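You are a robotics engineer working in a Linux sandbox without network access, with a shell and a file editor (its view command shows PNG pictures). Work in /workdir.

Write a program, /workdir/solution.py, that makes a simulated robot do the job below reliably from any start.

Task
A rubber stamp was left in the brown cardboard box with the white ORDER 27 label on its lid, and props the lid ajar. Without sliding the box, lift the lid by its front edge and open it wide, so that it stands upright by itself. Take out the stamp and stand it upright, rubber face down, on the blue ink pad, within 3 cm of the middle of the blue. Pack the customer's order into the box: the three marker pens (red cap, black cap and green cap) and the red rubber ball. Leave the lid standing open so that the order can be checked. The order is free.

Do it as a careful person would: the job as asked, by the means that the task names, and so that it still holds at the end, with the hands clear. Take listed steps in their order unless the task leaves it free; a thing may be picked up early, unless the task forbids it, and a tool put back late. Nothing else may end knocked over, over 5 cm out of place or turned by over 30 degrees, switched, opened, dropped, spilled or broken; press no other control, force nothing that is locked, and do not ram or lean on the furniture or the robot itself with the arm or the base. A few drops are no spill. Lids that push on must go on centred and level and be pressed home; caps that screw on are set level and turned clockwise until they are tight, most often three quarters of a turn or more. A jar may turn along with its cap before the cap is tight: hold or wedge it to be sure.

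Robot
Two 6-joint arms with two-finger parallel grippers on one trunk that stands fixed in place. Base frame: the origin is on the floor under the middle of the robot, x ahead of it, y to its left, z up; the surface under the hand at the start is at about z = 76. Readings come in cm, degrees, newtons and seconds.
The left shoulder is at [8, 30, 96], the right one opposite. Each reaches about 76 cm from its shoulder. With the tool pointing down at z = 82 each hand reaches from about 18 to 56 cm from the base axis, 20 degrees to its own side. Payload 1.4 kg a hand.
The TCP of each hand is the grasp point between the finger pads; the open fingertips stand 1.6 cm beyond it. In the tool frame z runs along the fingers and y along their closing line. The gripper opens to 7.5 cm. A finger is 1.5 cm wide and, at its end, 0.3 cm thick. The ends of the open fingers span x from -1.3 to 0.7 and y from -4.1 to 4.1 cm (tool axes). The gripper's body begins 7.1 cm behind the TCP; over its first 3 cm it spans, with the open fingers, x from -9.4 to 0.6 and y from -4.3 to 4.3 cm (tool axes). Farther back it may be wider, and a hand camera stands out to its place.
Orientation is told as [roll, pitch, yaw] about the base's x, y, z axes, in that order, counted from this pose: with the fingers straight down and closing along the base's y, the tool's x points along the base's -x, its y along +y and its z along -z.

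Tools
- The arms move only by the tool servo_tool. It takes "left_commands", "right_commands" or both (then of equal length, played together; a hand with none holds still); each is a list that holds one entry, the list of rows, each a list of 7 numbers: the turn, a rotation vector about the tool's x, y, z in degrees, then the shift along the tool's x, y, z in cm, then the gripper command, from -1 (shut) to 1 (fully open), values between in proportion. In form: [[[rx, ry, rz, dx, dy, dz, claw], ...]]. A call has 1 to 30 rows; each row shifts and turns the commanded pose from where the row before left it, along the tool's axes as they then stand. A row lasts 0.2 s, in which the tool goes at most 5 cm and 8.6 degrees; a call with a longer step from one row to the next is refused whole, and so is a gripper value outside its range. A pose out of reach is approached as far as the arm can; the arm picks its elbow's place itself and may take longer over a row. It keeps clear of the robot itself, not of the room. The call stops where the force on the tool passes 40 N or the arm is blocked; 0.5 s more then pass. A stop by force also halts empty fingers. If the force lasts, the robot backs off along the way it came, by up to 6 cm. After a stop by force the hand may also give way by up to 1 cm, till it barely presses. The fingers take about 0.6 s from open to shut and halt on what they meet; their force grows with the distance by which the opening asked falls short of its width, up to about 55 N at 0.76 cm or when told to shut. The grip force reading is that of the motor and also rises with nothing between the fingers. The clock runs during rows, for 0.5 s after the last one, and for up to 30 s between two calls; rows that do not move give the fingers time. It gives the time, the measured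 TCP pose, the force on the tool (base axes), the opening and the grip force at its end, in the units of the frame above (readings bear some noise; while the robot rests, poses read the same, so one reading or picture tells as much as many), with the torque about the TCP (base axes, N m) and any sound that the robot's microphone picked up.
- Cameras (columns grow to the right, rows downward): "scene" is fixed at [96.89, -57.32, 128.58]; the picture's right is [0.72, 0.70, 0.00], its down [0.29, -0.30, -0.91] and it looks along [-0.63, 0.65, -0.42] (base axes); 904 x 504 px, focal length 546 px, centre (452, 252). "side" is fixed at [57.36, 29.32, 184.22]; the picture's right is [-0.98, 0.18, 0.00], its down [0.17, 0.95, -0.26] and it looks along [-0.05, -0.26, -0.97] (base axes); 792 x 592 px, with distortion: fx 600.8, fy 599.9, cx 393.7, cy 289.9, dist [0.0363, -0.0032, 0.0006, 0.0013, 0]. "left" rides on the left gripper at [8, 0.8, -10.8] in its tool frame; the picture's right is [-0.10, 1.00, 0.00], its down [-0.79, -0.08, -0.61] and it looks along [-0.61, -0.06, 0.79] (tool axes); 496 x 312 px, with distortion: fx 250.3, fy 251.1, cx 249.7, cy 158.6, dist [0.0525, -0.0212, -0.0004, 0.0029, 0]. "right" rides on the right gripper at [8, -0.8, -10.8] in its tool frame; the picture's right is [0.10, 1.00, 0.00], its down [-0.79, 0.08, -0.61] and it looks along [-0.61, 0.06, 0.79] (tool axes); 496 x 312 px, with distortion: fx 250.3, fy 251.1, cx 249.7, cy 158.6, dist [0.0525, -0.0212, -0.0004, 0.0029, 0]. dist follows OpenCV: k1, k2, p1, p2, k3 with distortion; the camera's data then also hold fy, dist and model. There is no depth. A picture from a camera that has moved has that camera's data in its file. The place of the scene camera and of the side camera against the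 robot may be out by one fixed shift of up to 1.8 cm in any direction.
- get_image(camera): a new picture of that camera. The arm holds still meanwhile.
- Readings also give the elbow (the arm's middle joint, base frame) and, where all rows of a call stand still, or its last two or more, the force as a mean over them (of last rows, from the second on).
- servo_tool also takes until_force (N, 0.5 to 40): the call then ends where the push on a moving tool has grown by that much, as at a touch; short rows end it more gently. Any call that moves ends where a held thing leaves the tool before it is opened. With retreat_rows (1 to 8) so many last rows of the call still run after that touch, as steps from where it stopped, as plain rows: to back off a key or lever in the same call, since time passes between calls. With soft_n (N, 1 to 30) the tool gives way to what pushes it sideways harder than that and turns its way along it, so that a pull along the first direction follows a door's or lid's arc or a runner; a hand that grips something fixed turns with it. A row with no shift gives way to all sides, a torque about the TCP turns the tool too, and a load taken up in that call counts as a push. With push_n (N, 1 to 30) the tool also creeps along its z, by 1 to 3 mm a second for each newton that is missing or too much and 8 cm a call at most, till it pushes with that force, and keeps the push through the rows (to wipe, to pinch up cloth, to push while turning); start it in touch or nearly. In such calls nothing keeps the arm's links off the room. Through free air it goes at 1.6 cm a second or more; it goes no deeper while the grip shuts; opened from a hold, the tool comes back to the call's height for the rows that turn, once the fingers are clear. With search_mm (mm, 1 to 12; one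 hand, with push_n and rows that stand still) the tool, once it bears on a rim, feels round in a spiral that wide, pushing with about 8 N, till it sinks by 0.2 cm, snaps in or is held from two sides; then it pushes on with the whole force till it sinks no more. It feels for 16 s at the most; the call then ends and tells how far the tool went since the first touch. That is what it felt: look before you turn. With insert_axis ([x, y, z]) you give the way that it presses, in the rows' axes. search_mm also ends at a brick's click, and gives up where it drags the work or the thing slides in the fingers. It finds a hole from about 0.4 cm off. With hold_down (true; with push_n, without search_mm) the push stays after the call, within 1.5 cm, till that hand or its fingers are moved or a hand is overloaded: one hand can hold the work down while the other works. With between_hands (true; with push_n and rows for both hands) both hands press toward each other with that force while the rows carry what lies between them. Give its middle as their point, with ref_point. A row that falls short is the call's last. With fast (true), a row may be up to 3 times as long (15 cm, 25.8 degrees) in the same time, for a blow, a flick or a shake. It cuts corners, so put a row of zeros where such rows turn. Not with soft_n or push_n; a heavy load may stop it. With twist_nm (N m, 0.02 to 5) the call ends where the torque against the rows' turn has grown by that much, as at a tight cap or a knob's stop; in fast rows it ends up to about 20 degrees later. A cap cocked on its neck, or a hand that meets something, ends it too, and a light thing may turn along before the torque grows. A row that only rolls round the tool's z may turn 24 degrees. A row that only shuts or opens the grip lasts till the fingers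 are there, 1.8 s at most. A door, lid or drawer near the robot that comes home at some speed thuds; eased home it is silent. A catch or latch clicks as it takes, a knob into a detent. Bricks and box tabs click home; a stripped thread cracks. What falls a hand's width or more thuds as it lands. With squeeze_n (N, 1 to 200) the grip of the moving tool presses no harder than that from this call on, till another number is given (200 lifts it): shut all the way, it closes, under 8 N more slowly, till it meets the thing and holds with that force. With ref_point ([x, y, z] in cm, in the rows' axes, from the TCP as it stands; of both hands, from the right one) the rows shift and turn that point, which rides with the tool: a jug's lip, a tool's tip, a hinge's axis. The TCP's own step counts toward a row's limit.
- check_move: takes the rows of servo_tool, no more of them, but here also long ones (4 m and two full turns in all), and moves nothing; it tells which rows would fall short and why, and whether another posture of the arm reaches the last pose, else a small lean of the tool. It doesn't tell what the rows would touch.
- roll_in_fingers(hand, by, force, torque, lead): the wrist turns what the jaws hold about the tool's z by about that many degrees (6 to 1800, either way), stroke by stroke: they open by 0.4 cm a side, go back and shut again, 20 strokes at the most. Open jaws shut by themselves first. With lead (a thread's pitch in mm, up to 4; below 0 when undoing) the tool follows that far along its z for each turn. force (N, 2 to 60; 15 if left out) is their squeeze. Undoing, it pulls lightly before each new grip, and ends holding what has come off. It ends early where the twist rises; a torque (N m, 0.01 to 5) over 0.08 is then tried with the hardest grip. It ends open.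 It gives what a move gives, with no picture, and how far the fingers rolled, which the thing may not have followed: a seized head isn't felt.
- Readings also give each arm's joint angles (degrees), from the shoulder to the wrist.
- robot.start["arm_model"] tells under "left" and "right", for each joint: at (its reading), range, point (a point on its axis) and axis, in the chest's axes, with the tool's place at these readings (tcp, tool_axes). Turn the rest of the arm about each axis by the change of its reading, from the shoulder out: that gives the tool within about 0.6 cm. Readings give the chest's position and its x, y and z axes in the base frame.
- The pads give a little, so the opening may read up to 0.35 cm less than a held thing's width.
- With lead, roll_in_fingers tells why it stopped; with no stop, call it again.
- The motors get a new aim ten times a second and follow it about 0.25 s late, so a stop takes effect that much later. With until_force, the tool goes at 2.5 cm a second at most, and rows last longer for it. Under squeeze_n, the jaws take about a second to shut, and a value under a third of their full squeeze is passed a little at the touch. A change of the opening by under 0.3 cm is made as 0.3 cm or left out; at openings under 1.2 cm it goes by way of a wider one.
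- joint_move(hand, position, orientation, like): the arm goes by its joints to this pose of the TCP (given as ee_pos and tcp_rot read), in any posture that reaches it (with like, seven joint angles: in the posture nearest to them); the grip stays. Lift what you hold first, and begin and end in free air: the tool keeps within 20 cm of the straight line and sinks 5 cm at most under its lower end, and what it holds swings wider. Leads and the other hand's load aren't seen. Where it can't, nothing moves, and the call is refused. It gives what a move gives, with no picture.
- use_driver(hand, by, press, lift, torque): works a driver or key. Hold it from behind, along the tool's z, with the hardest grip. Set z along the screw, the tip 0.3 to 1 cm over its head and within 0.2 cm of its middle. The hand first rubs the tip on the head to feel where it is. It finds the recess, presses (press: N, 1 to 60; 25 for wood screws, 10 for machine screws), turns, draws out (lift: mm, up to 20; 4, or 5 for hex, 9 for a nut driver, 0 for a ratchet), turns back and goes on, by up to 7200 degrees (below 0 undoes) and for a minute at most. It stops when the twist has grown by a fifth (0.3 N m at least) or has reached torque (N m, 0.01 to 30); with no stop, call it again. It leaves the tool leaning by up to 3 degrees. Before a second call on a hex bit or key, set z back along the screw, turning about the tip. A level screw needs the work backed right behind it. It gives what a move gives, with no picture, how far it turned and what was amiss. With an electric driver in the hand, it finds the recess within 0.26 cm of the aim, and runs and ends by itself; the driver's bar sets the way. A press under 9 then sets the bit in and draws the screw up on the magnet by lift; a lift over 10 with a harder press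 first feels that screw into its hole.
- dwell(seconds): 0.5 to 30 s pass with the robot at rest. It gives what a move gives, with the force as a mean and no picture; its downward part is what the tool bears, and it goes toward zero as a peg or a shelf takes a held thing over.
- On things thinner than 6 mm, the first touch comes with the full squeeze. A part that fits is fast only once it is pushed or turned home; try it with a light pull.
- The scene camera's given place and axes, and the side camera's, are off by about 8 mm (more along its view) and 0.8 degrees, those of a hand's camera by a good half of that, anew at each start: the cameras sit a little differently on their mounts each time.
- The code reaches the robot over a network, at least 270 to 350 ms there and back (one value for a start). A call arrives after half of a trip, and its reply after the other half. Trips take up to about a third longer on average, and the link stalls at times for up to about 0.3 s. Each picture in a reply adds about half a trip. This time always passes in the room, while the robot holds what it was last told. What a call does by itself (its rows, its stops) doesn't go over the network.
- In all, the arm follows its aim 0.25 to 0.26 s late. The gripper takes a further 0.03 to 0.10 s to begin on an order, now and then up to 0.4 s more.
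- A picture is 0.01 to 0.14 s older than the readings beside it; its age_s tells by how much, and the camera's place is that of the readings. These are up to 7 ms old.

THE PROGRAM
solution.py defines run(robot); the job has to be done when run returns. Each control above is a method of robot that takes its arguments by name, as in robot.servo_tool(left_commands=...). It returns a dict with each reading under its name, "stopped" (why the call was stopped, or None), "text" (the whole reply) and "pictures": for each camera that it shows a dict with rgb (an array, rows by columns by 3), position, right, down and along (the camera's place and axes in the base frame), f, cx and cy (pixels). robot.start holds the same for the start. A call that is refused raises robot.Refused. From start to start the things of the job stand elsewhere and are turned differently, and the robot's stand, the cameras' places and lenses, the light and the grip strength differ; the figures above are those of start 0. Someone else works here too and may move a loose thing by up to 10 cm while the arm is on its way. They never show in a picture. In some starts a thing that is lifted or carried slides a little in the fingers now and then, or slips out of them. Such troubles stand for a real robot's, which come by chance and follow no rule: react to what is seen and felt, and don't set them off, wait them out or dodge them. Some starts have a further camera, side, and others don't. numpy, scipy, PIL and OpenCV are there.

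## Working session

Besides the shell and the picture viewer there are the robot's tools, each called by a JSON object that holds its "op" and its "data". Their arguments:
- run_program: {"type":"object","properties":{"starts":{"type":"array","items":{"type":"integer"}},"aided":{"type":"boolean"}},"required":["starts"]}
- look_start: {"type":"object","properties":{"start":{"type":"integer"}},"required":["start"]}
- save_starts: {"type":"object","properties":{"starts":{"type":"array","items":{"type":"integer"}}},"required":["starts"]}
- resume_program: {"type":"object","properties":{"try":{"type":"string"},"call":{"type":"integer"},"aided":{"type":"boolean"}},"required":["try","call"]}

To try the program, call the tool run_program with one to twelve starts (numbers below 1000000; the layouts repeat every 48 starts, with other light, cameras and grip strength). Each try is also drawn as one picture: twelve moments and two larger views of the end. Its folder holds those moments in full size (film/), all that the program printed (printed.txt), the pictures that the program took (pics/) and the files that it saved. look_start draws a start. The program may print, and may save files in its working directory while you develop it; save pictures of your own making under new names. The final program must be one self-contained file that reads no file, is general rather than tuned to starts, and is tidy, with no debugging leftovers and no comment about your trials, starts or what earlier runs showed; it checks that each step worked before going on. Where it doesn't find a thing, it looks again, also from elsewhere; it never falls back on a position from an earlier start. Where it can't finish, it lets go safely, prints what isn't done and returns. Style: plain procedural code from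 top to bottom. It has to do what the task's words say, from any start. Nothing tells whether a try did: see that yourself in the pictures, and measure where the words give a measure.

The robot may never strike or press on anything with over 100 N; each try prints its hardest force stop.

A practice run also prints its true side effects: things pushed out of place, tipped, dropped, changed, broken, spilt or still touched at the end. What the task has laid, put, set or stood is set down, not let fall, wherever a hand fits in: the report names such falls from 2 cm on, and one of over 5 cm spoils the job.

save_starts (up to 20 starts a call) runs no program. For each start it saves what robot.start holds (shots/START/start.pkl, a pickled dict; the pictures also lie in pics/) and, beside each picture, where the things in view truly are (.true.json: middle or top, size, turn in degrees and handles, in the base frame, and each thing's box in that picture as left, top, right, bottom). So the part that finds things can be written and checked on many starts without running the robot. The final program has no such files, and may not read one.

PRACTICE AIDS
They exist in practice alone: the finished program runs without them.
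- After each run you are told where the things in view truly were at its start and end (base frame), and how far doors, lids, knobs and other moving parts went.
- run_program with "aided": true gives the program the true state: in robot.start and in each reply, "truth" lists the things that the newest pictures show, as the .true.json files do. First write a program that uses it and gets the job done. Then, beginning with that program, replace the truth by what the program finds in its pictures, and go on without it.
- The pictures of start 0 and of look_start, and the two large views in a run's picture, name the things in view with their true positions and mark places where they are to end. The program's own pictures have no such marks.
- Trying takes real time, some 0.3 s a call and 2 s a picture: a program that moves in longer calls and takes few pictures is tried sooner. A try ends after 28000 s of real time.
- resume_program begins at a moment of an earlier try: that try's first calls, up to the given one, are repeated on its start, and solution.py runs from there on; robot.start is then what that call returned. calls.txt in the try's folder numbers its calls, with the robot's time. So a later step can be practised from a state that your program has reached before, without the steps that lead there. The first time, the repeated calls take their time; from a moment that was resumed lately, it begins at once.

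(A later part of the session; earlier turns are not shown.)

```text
truly, at the end (base frame, cm): box lid middle [72.3, -10.0, 87.8], turned to 94.6 degrees (shut 0.0, open 98.0); rubber stamp middle [50.4, 44.8, 81.3], turned -26.0 degrees; ink pad top [50.4, 44.7, 77.4], turned 152.0 degrees; marker pen middle [52.3, -14.7, 77.1], turned -1.0 degrees; order box tray top [55.0, -10.0, 76.2], turned 0.0 degrees; marker pen middle [53.6, -7.8, 77.1], turned 176.0 degrees; marker pen middle [52.6, -11.3, 77.1], turned 2.0 degrees; rubber ball middle [49.9, -3.1, 78.4], turned 19.0 degrees; ink pad middle [48.7, 41.5, 76.8], turned 152.0 degrees; box lid middle [41.9, -64.4, 93.6], turned to -0.0 degrees (shut 0.0, open 98.0); box lid middle [42.1, -65.3, 100.1], turned to -0.0 degrees (shut 0.0, open 98.0); box lid middle [41.6, -63.4, 112.9], turned to -0.0 degrees (shut 0.0, open 98.0); box lid middle [42.0, -65.3, 87.2], turned to -0.0 degrees (shut 0.0, open 98.0); box lid middle [41.8, -65.8, 106.5], turned to -0.0 degrees (shut 0.0, open 98.0); order box middle [55.0, -10.0, 78.9], turned 0.0 degrees; takeaway box middle [41.7, -65.3, 85.3], turned 178.0 degrees
truly, parts that move: box lid turns from 0 (shut) to 98 (open) degrees: 7.7 at the start, 7.7 to 7.7 on the way, 7.7 at the end; lid right flap turns from 73 (shut) to 0 (open) degrees: 0 at the start, 0 to 0 on the way, 0 at the end; lid right flap turns from 73 (shut) to 0 (open) degrees: 0 at the start, 0 to 0 on the way, 0 at the end; lid right back tab turns from 88 (shut) to 0 (open) degrees: 0 at the start, 0 to 0 on the way, 0 at the end; lid right back tab turns from 88 (shut) to 0 (open) degrees: 0 at the start, 0 to 0 on the way, 0 at the end; lid right corner tab turns from 85 (shut) to 0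 (open) degrees: 0 at the start, 0 to 0 on the way, 0 at the end; lid right corner tab turns from 85 (shut) to 0 (open) degrees: 0 at the start, 0 to 0 on the way, 0 at the end; box lid turns from 0 (shut) to 98 (open) degrees: -0 at the start, -0 to -0 on the way, -0 at the end
The lid stands open, the stamp is on the pad and the order is packed.

start 330: the program ran to its end; ended at 616 s after 221 calls; force stops 0; side effects: none; picture: runs/046_start330/film.png
truly, at the start (base frame, cm): box lid middle [60.3, -15.0, 82.3], turned to 7.7 degrees (shut 0.0, open 98.0); ink pad top [52.4, 33.0, 77.4], turned 90.0 degrees; marker pen middle [42.0, 7.0, 76.9], turned 0.0 degrees; marker pen middle [52.0, 9.0, 76.9], turned -115.0 degrees; marker pen middle [46.0, -35.0, 76.9], turned 0.0 degrees; rubber ball middle [36.6, 16.9, 78.2], turned -76.0 degrees; ink pad middle [48.8, 33.0, 76.8], turned 90.0 degrees; order box middle [59.9, -15.0, 78.9], turned 0.0 degrees; lid right back tab middle [63.1, 35.7, 76.1], turned to 0.0 degrees (shut 88.0, open 0.0); lid right back tab middle [63.4, 35.2, 76.3], turned to 0.0 degrees (shut 88.0, open 0.0); lid right flap middle [62.8, 20.9, 76.1], turned to 0.0 degrees (shut 73.0, open 0.0); lid right flap middle [63.3, 20.4, 76.3], turned to 0.0 degrees (shut 73.0, open 0.0); tray right flap middle [64.0, 51.0, 76.3], turned to -0.0 degrees (shut 90.0, open 0.0); tray right flap middle [63.8, 51.5, 76.1], turned to 0.0 degrees (shut 90.0, open 0.0); lid right corner tab middle [62.7, 7.3, 76.1], turned to 0.0 degrees (shut 85.0, open 0.0); lid right corner tab middle [63.3, 6.8, 76.3], turned to 0.0 degrees (shut 85.0, open 0.0)
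truly, at the end (base frame, cm): box lid middle [77.7, -15.0, 87.5], turned to 96.8 degrees (shut 0.0, open 98.0); rubber stamp middle [52.8, 33.1, 81.3], turned -69.0 degrees; ink pad top [52.4, 33.0, 77.4], turned 90.0 degrees; marker pen middle [56.8, -20.0, 77.1], turned -3.0 degrees; order box tray top [60.0, -15.0, 76.2], turned 0.0 degrees; marker pen middle [59.2, -16.4, 77.1], turned 179.0 degrees; marker pen middle [57.2, -12.9, 77.1], turned 0.0 degrees; rubber ball middle [57.0, -8.6, 78.4], turned -82.0 degrees; ink pad middle [48.8, 33.0, 76.8], turned 90.0 degrees; order box middle [60.0, -15.0, 78.9], turned 0.0 degrees; box lid middle [46.9, -69.4, 93.6], turned to -0.0 degrees (shut 0.0, open 98.0); box lid middle [47.1, -70.3, 100.1], turned to -0.0 degrees (shut 0.0, open 98.0); takeaway box middle [46.6, -69.4, 91.8], turned 177.0 degrees; box lid middle [46.6, -68.4, 112.9], turned to -0.0 degrees (shut 0.0, open 98.0); box lid middle [47.0, -70.3, 87.2], turned to -0.0 degrees (shut 0.0, open 98.0); box lid middle [46.8, -70.8, 106.5], turned to -0.0 degrees (shut 0.0, open 98.0)
truly, parts that move: box lid turns from 0 (shut) to 98 (open) degrees: 7.7 at the start, 7.7 to 97.4 on the way, 96.8 at the end; lid right back tab turns from 88 (shut) to 0 (open) degrees: 0 at the start, 0 to 0 on the way, 0 at the end; lid right back tab turns from 88 (shut) to 0 (open) degrees: 0 at the start, 0 to 0 on the way, 0 at the end; lid right flap turns from 73 (shut) to 0 (open) degrees: 0 at the start, 0 to 0 on the way, 0 at the end; lid right flap turns from 73 (shut) to 0 (open) degrees: 0 at the start, 0 to 0 on the way, 0 at the end; tray right flap turns from 90 (shut) to 0 (open) degrees: -0 at the start, -0 to -0 on the way, -0 at the end; tray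 right flap turns from 90 (shut) to 0 (open) degrees: 0 at the start, 0 to 0 on the way, 0 at the end; lid right corner tab turns from 85 (shut) to 0 (open) degrees: 0 at the start, 0 to 0 on the way, 0 at the end
The lid stands open, the stamp is on the pad and the order is packed.

start 331: the program ran to its end; ended at 585 s after 212 calls; force stops 0; side effects: none; picture: runs/046_start331/film.png
truly, at the start (base frame, cm): box lid middle [60.3, -5.0, 82.3], turned to 7.7 degrees (shut 0.0, open 98.0); ink pad top [47.1, 43.6, 77.4], turned -155.0 degrees; marker pen middle [42.0, 17.0, 76.9], turned 0.0 degrees; marker pen middle [52.0, 19.0, 76.9], turned -115.0 degrees; marker pen middle [46.0, -25.0, 76.9], turned 0.0 degrees; rubber ball middle [36.0, 35.1, 78.2], turned -23.0 degrees; ink pad middle [48.6, 40.3, 76.8], turned -155.0 degrees; lid right flap middle [62.8, 30.9, 76.1], turned to 0.0 degrees (shut 73.0, open 0.0); lid right flap middle [63.3, 30.4, 76.3], turned to 0.0 degrees (shut 73.0, open 0.0); lid right corner tab middle [62.7, 17.3, 76.1], turned to 0.0 degrees (shut 85.0, open 0.0); lid right corner tab middle [63.3, 16.8, 76.3], turned to 0.0 degrees (shut 85.0, open 0.0); box lid middle [46.9, -59.4, 93.6], turned to -0.0 degrees (shut 0.0, open 98.0); lid right back tab middle [63.4, 45.2, 76.3], turned to 0.0 degrees (shut 88.0, open 0.0); lid right back tab middle [63.1, 45.7, 76.1], turned to 0.0 degrees (shut 88.0, open 0.0); box lid middle [47.0, -60.3, 87.2], turned to -0.0 degrees (shut 0.0, open 98.0); box lid middle [47.2, -59.6, 80.8], turned to -0.0 degrees (shut 0.0, open 98.0)
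truly, at the end (base frame, cm): box lid middle [77.8, -5.0, 87.5], turned to 97.5 degrees (shut 0.0, open 98.0); rubber stamp middle [46.8, 43.9, 81.3], turned 12.0 degrees; ink pad top [47.1, 43.6, 77.4], turned -155.0 degrees; marker pen middle [57.6, -6.7, 77.1], turned -1.0 degrees; order box tray top [59.9, -5.0, 76.2], turned 0.0 degrees; marker pen middle [56.9, -2.6, 77.1], turned -177.0 degrees; marker pen middle [57.6, -9.8, 77.1], turned 1.0 degrees; rubber ball middle [58.5, 1.6, 78.4], turned -70.0 degrees; ink pad middle [48.6, 40.3, 76.8], turned -155.0 degrees; box lid middle [46.9, -59.4, 93.6], turned to -0.0 degrees (shut 0.0, open 98.0); box lid middle [47.1, -60.3, 100.1], turned to -0.0 degrees (shut 0.0, open 98.0); takeaway box middle [46.7, -60.3, 98.2], turned 176.0 degrees; takeaway box middle [46.3, -58.4, 111.1], turned 176.0 degrees; box lid middle [47.0, -60.3, 87.2], turned to -0.0 degrees (shut 0.0, open 98.0); box lid middle [46.8, -60.8, 106.5], turned to -0.0 degrees (shut 0.0, open 98.0); takeaway box middle [46.5, -60.8, 104.6], turned 177.0 degrees
truly, parts that move: box lid turns from 0 (shut) to 98 (open) degrees: 7.7 at the start, 7.7 to 97.8 on the way, 97.5 at the end; lid right flap turns from 73 (shut) to 0 (open) degrees: 0 at the start, 0 to 0 on the way, 0 at the end; lid right flap turns from 73 (shut) to 0 (open) degrees: 0 at the start, 0 to 0 on the way, 0 at the end; lid right corner tab turns from 85 (shut) to 0 (open) degrees: 0 at the start, 0 to 0 on the way, 0 at the end; lid right corner tab turns from 85 (shut) to 0 (open) degrees: 0 at the start, 0 to 0 on the way, 0 at the end; box lid turns from 0 (shut) to 98 (open) degrees: -0 at the start, -0 to -0 on the way, -0 at the end; lid right back tab turns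 from 88 (shut) to 0 (open) degrees: 0 at the start, 0 to 0 on the way, 0 at the end; lid right back tab turns from 88 (shut) to 0 (open) degrees: 0 at the start, 0 to 0 on the way, 0 at the end
The lid stands open, the stamp is on the pad and the order is packed.

start 333: the program ran to its end; ended at 681 s after 244 calls; force stops 0; side effects: none; picture: runs/046_start333/film.png
truly, at the start (base frame, cm): box lid middle [65.3, -5.0, 82.3], turned to 7.7 degrees (shut 0.0, open 98.0); ink pad top [43.8, 40.6, 77.4], turned -148.0 degrees; marker pen middle [47.0, 17.0, 76.9], turned 0.0 degrees; marker pen middle [57.0, 19.0, 76.9], turned -115.0 degrees; marker pen middle [51.0, -25.0, 76.9], turned 0.0 degrees; rubber ball middle [42.0, 24.0, 78.2], turned 47.0 degrees; ink pad middle [45.7, 37.5, 76.8], turned -148.0 degrees; lid right flap middle [67.8, 30.9, 76.1], turned to 0.0 degrees (shut 73.0, open 0.0); lid right flap middle [68.3, 30.4, 76.3], turned to 0.0 degrees (shut 73.0, open 0.0); box lid middle [51.9, -59.4, 93.6], turned to -0.0 degrees (shut 0.0, open 98.0); box lid middle [52.0, -60.3, 87.2], turned to -0.0 degrees (shut 0.0, open 98.0); box lid middle [52.2, -59.6, 80.8], turned to -0.0 degrees (shut 0.0, open 98.0); lid right corner tab middle [67.7, 17.3, 76.1], turned to 0.0 degrees (shut 85.0, open 0.0); lid right corner tab middle [68.3, 16.8, 76.3], turned to 0.0 degrees (shut 85.0, open 0.0); takeaway box middle [51.7, -60.3, 98.2], turned 176.0 degrees; takeaway box middle [51.8, -59.6, 78.9], turned 176.0 degrees
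truly, at the end (base frame, cm): box lid middle [82.7, -4.9, 87.6], turned to 96.6 degrees (shut 0.0, open 98.0); rubber stamp middle [44.2, 40.1, 81.3], turned -136.0 degrees; ink pad top [43.8, 40.6, 77.4], turned -148.0 degrees; marker pen middle [65.5, -6.2, 77.1], turned 1.0 degrees; order box tray top [65.0, -5.2, 76.2], turned 1.0 degrees; marker pen middle [66.6, -2.2, 77.1], turned -180.0 degrees; marker pen middle [62.8, -9.9, 77.1], turned 2.0 degrees; rubber ball middle [59.0, 1.0, 78.4], turned 16.0 degrees; ink pad middle [45.7, 37.5, 76.8], turned -148.0 degrees; box lid middle [51.9, -59.4, 93.6], turned to -0.0 degrees (shut 0.0, open 98.0); box lid middle [52.1, -60.3, 100.1], turned to -0.0 degrees (shut 0.0, open 98.0); takeaway box middle [51.6, -59.4, 91.8], turned 177.0 degrees; takeaway box middle [51.7, -60.3, 98.2], turned 176.0 degrees; box lid middle [52.0, -60.3, 87.2], turned to -0.0 degrees (shut 0.0, open 98.0); takeaway box middle [51.3, -58.4, 111.1], turned 176.0 degrees; box lid middle [51.8, -60.8, 106.5], turned to -0.0 degrees (shut 0.0, open 98.0)
truly, parts that move: box lid turns from 0 (shut) to 98 (open) degrees: 7.7 at the start, 7.7 to 7.7 on the way, 7.7 at the end; lid right flap turns from 73 (shut) to 0 (open) degrees: 0 at the start, 0 to 0 on the way, 0 at the end; lid right flap turns from 73 (shut) to 0 (open) degrees: 0 at the start, 0 to 0 on the way, 0 at the end; box lid turns from 0 (shut) to 98 (open) degrees: -0 at the start, -0 to -0 on the way, -0 at the end; box lid turns from 0 (shut) to 98 (open) degrees: -0 at the start, -0 to -0 on the way, -0 at the end; box lid turns from 0 (shut) to 98 (open) degrees: -0 at the start, -0 to -0 on the way, -0 at the end; lid right corner tab turns from 85 (shut)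 to 0 (open) degrees: 0 at the start, 0 to 0 on the way, 0 at the end; lid right corner tab turns from 85 (shut) to 0 (open) degrees: 0 at the start, 0 to 0 on the way, 0 at the end
The lid stands open, the stamp is on the pad and the order is packed.

start 350: the program ran to its end; ended at 720 s after 242 calls; force stops 0; side effects: none; picture: runs/046_start350/film.png
truly, at the start (base frame, cm): box lid middle [65.3, -15.0, 82.3], turned to 7.7 degrees (shut 0.0, open 98.0); ink pad top [55.4, 25.5, 77.4], turned -13.0 degrees; marker pen middle [47.0, 7.0, 76.9], turned 0.0 degrees; marker pen middle [57.0, 9.0, 76.9], turned -115.0 degrees; marker pen middle [51.0, -35.0, 76.9], turned 0.0 degrees; rubber ball middle [40.7, 29.3, 78.2], turned 97.0 degrees; ink pad middle [56.2, 29.0, 76.8], turned -13.0 degrees; order box middle [64.9, -15.0, 78.9], turned 0.0 degrees; lid right back tab middle [68.1, 35.7, 76.1], turned to 0.0 degrees (shut 88.0, open 0.0); lid right back tab middle [68.4, 35.2, 76.3], turned to 0.0 degrees (shut 88.0, open 0.0); lid right flap middle [67.8, 20.9, 76.1], turned to 0.0 degrees (shut 73.0, open 0.0); lid right flap middle [68.3, 20.4, 76.3], turned to 0.0 degrees (shut 73.0, open 0.0); lid right corner tab middle [67.7, 7.3, 76.1], turned to 0.0 degrees (shut 85.0, open 0.0); tray right flap middle [69.0, 51.0, 76.3], turned to -0.0 degrees (shut 90.0, open 0.0); tray right flap middle [68.8, 51.5, 76.1], turned to 0.0 degrees (shut 90.0, open 0.0); lid right corner tab middle [68.3, 6.8, 76.3], turned to 0.0 degrees (shut 85.0, open 0.0)
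truly, at the end (base frame, cm): box lid middle [82.2, -14.9, 87.8], turned to 94.4 degrees (shut 0.0, open 98.0); rubber stamp middle [55.5, 26.0, 81.3], turned -21.0 degrees; ink pad top [55.4, 25.5, 77.4], turned -13.0 degrees; marker pen middle [62.1, -19.8, 77.1], turned 1.0 degrees; order box tray top [64.9, -14.9, 76.2], turned 0.0 degrees; marker pen middle [62.0, -12.5, 77.1], turned -175.0 degrees; marker pen middle [62.8, -16.4, 77.1], turned 2.0 degrees; rubber ball middle [64.7, -8.5, 78.4], turned 91.0 degrees; ink pad middle [56.2, 29.0, 76.8], turned -13.0 degrees; order box middle [64.9, -14.9, 78.9], turned 0.0 degrees; box lid middle [51.9, -69.4, 93.6], turned to -0.0 degrees (shut 0.0, open 98.0); box lid middle [52.1, -70.3, 100.1], turned to -0.0 degrees (shut 0.0, open 98.0); takeaway box middle [51.6, -69.4, 91.8], turned 177.0 degrees; takeaway box middle [51.3, -68.4, 111.1], turned 176.0 degrees
truly, parts that move: box lid turns from 0 (shut) to 98 (open) degrees: 7.7 at the start, 7.7 to 96.4 on the way, 94.4 at the end; lid right back tab turns from 88 (shut) to 0 (open) degrees: 0 at the start, 0 to 0 on the way, 0 at the end; lid right back tab turns from 88 (shut) to 0 (open) degrees: 0 at the start, 0 to 0 on the way, 0 at the end; lid right flap turns from 73 (shut) to 0 (open) degrees: 0 at the start, 0 to 0 on the way, 0 at the end; lid right flap turns from 73 (shut) to 0 (open) degrees: 0 at the start, 0 to 0 on the way, 0 at the end; lid right corner tab turns from 85 (shut) to 0 (open) degrees: 0 at the start, 0 to 0 on the way, 0 at the end; tray right flap turns from 90 (shut) to 0 (open) degrees: -0 at the start, -0 to -0 on the way, -0 at the end; tray right flap turns from 90 (shut) to 0 (open) degrees: 0 at the start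, 0 to 0 on the way, 0 at the end
The lid stands open, the stamp is on the pad and the order is packed.

start 364: the program ran to its end; ended at 501 s after 194 calls; force stops 0; side effects: none; picture: runs/046_start364/film.png
truly, at the start (base frame, cm): box lid middle [42.6, -49.7, 82.3], turned to 7.7 degrees (shut 0.0, open 98.0); ink pad top [64.2, -7.8, 77.4], turned 17.0 degrees; marker pen middle [45.3, -21.2, 76.9], turned -45.0 degrees; marker pen middle [53.7, -26.9, 76.9], turned -160.0 degrees; marker pen middle [18.4, -53.7, 76.9], turned -45.0 degrees; rubber ball middle [44.6, -12.1, 78.2], turned 77.0 degrees; order box middle [42.4, -49.5, 78.9], turned -45.0 degrees; takeaway box middle [-5.6, -78.5, 91.8], turned 132.0 degrees; box lid middle [-5.3, -78.7, 93.6], turned to -0.0 degrees (shut 0.0, open 98.0); box lid middle [-5.9, -79.4, 87.2], turned to -0.0 degrees (shut 0.0, open 98.0); box lid middle [-5.2, -79.1, 80.8], turned to -0.0 degrees (shut 0.0, open 98.0); takeaway box middle [-5.5, -78.8, 78.9], turned 131.0 degrees; takeaway box middle [-6.1, -79.2, 98.2], turned 131.0 degrees; box lid middle [-5.9, -79.5, 100.1], turned to -0.0 degrees (shut 0.0, open 98.0); takeaway box middle [-6.6, -79.4, 104.6], turned 132.0 degrees; takeaway box middle [-5.1, -77.5, 111.1], turned 131.0 degrees
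truly, at the end (base frame, cm): box lid middle [55.0, -62.0, 87.5], turned to 97.3 degrees (shut 0.0, open 98.0); rubber stamp middle [63.7, -7.7, 81.3], turned -156.0 degrees; ink pad top [64.2, -7.8, 77.4], turned 17.0 degrees; marker pen middle [41.0, -49.6, 77.1], turned -43.0 degrees; order box tray top [42.4, -49.4, 76.2], turned -45.0 degrees; marker pen middle [39.4, -53.0, 77.1], turned 136.0 degrees; marker pen middle [44.5, -48.1, 77.1], turned -47.0 degrees; rubber ball middle [45.2, -43.1, 78.4], turned 56.0 degrees; order box middle [42.4, -49.4, 78.9], turned -45.0 degrees; lid right corner tab middle [60.2, -36.4, 76.3], turned to 0.0 degrees (shut 85.0, open 0.0); lid right corner tab middle [60.1, -35.6, 76.1], turned to 0.0 degrees (shut 85.0, open 0.0); lid right flap middle [69.8, -26.8, 76.3], turned to 0.0 degrees (shut 73.0, open 0.0); lid right flap middle [69.8, -26.1, 76.1], turned to 0.0 degrees (shut 73.0, open 0.0)
truly, parts that move: box lid turns from 0 (shut) to 98 (open) degrees: 7.7 at the start, 7.7 to 7.7 on the way, 7.7 at the end; box lid turns from 0 (shut) to 98 (open) degrees: -0 at the start, -0 to -0 on the way, -0 at the end; box lid turns from 0 (shut) to 98 (open) degrees: -0 at the start, -0 to -0 on the way, -0 at the end; box lid turns from 0 (shut) to 98 (open) degrees: -0 at the start, -0 to -0 on the way, -0 at the end; box lid turns from 0 (shut) to 98 (open) degrees: -0 at the start, -0 to -0 on the way, -0 at the end; box lid turns from 0 (shut) to 98 (open) degrees: 7.7 at the start, 7.7 to 97.6 on the way, 97.3 at the end; lid right corner tab turns from 85 (shut) to 0 (open) degrees: 0 at the start, 0 to 0 on the way, 0 at the end; lid right flap turns from 73 (shut) to 0 (open) degrees: 0 at the start, 0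 to 0 on the way, 0 at the end
The lid stands open, the stamp is on the pad and the order is packed.
```

```bash
cd /workdir && cp solution.py dev/solution_046.py && cmp solution.py runs/046_start364/solution.py && echo same && cat runs/046_*/printed.txt | sort | uniq -c; python3 - <<'E'
import glob
from PIL import Image, ImageDraw
ds=sorted(glob.glob('runs/046_*'))
W,H=400,225
m=Image.new('RGB',(W*3,H*4))
for i,d in enumerate(ds):
    f=sorted(glob.glob(d+'/film/*.png'))[-1]
    im=Image.open(f).convert('RGB').resize((W,H))
    ImageDraw.Draw(im).text((4,2),d[-3:],fill=(255,255,0))
    m.paste(im,(W*(i%3),H*(i//3)))
m.save('dev/m.png')
E
```

```text
same
     12 The lid stands open, the stamp is on the pad and the order is packed.
```

View /workdir/dev/m.png

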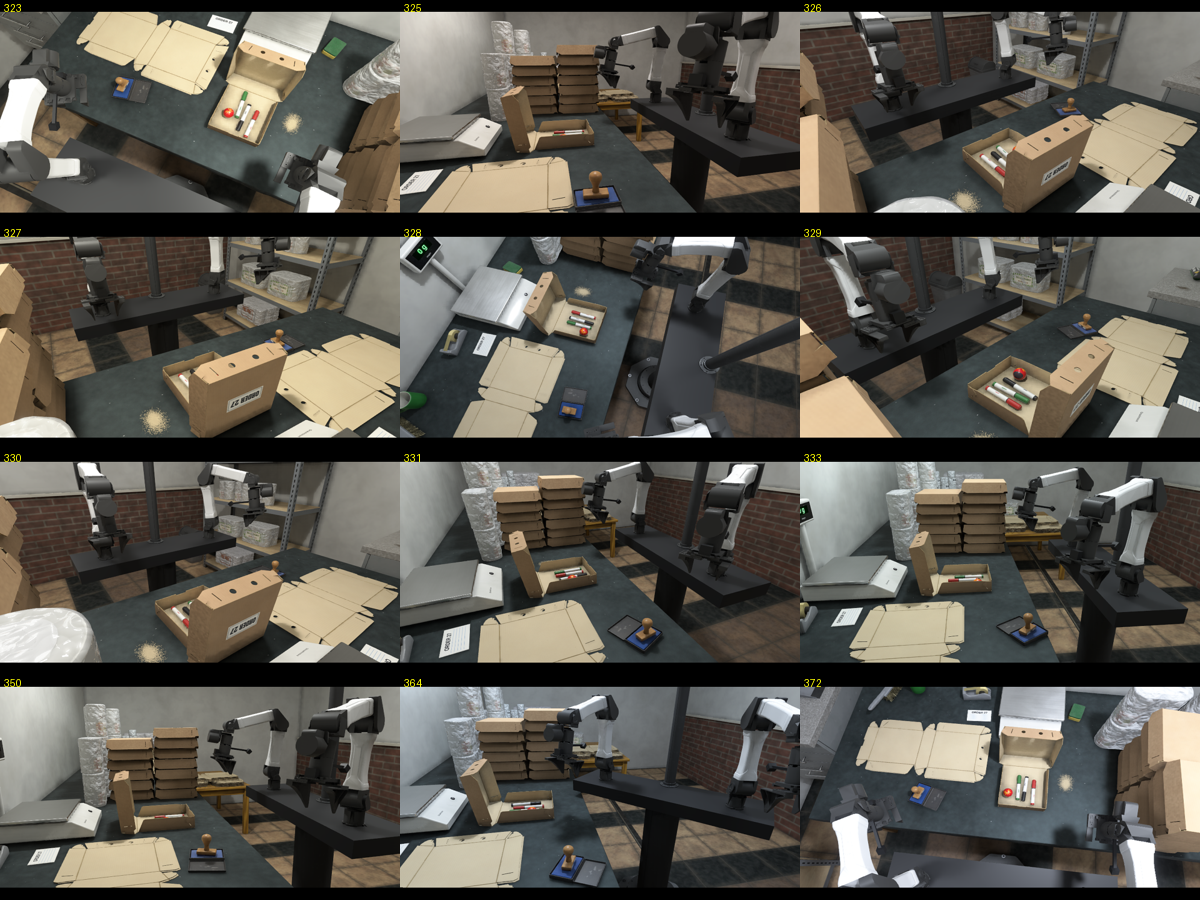

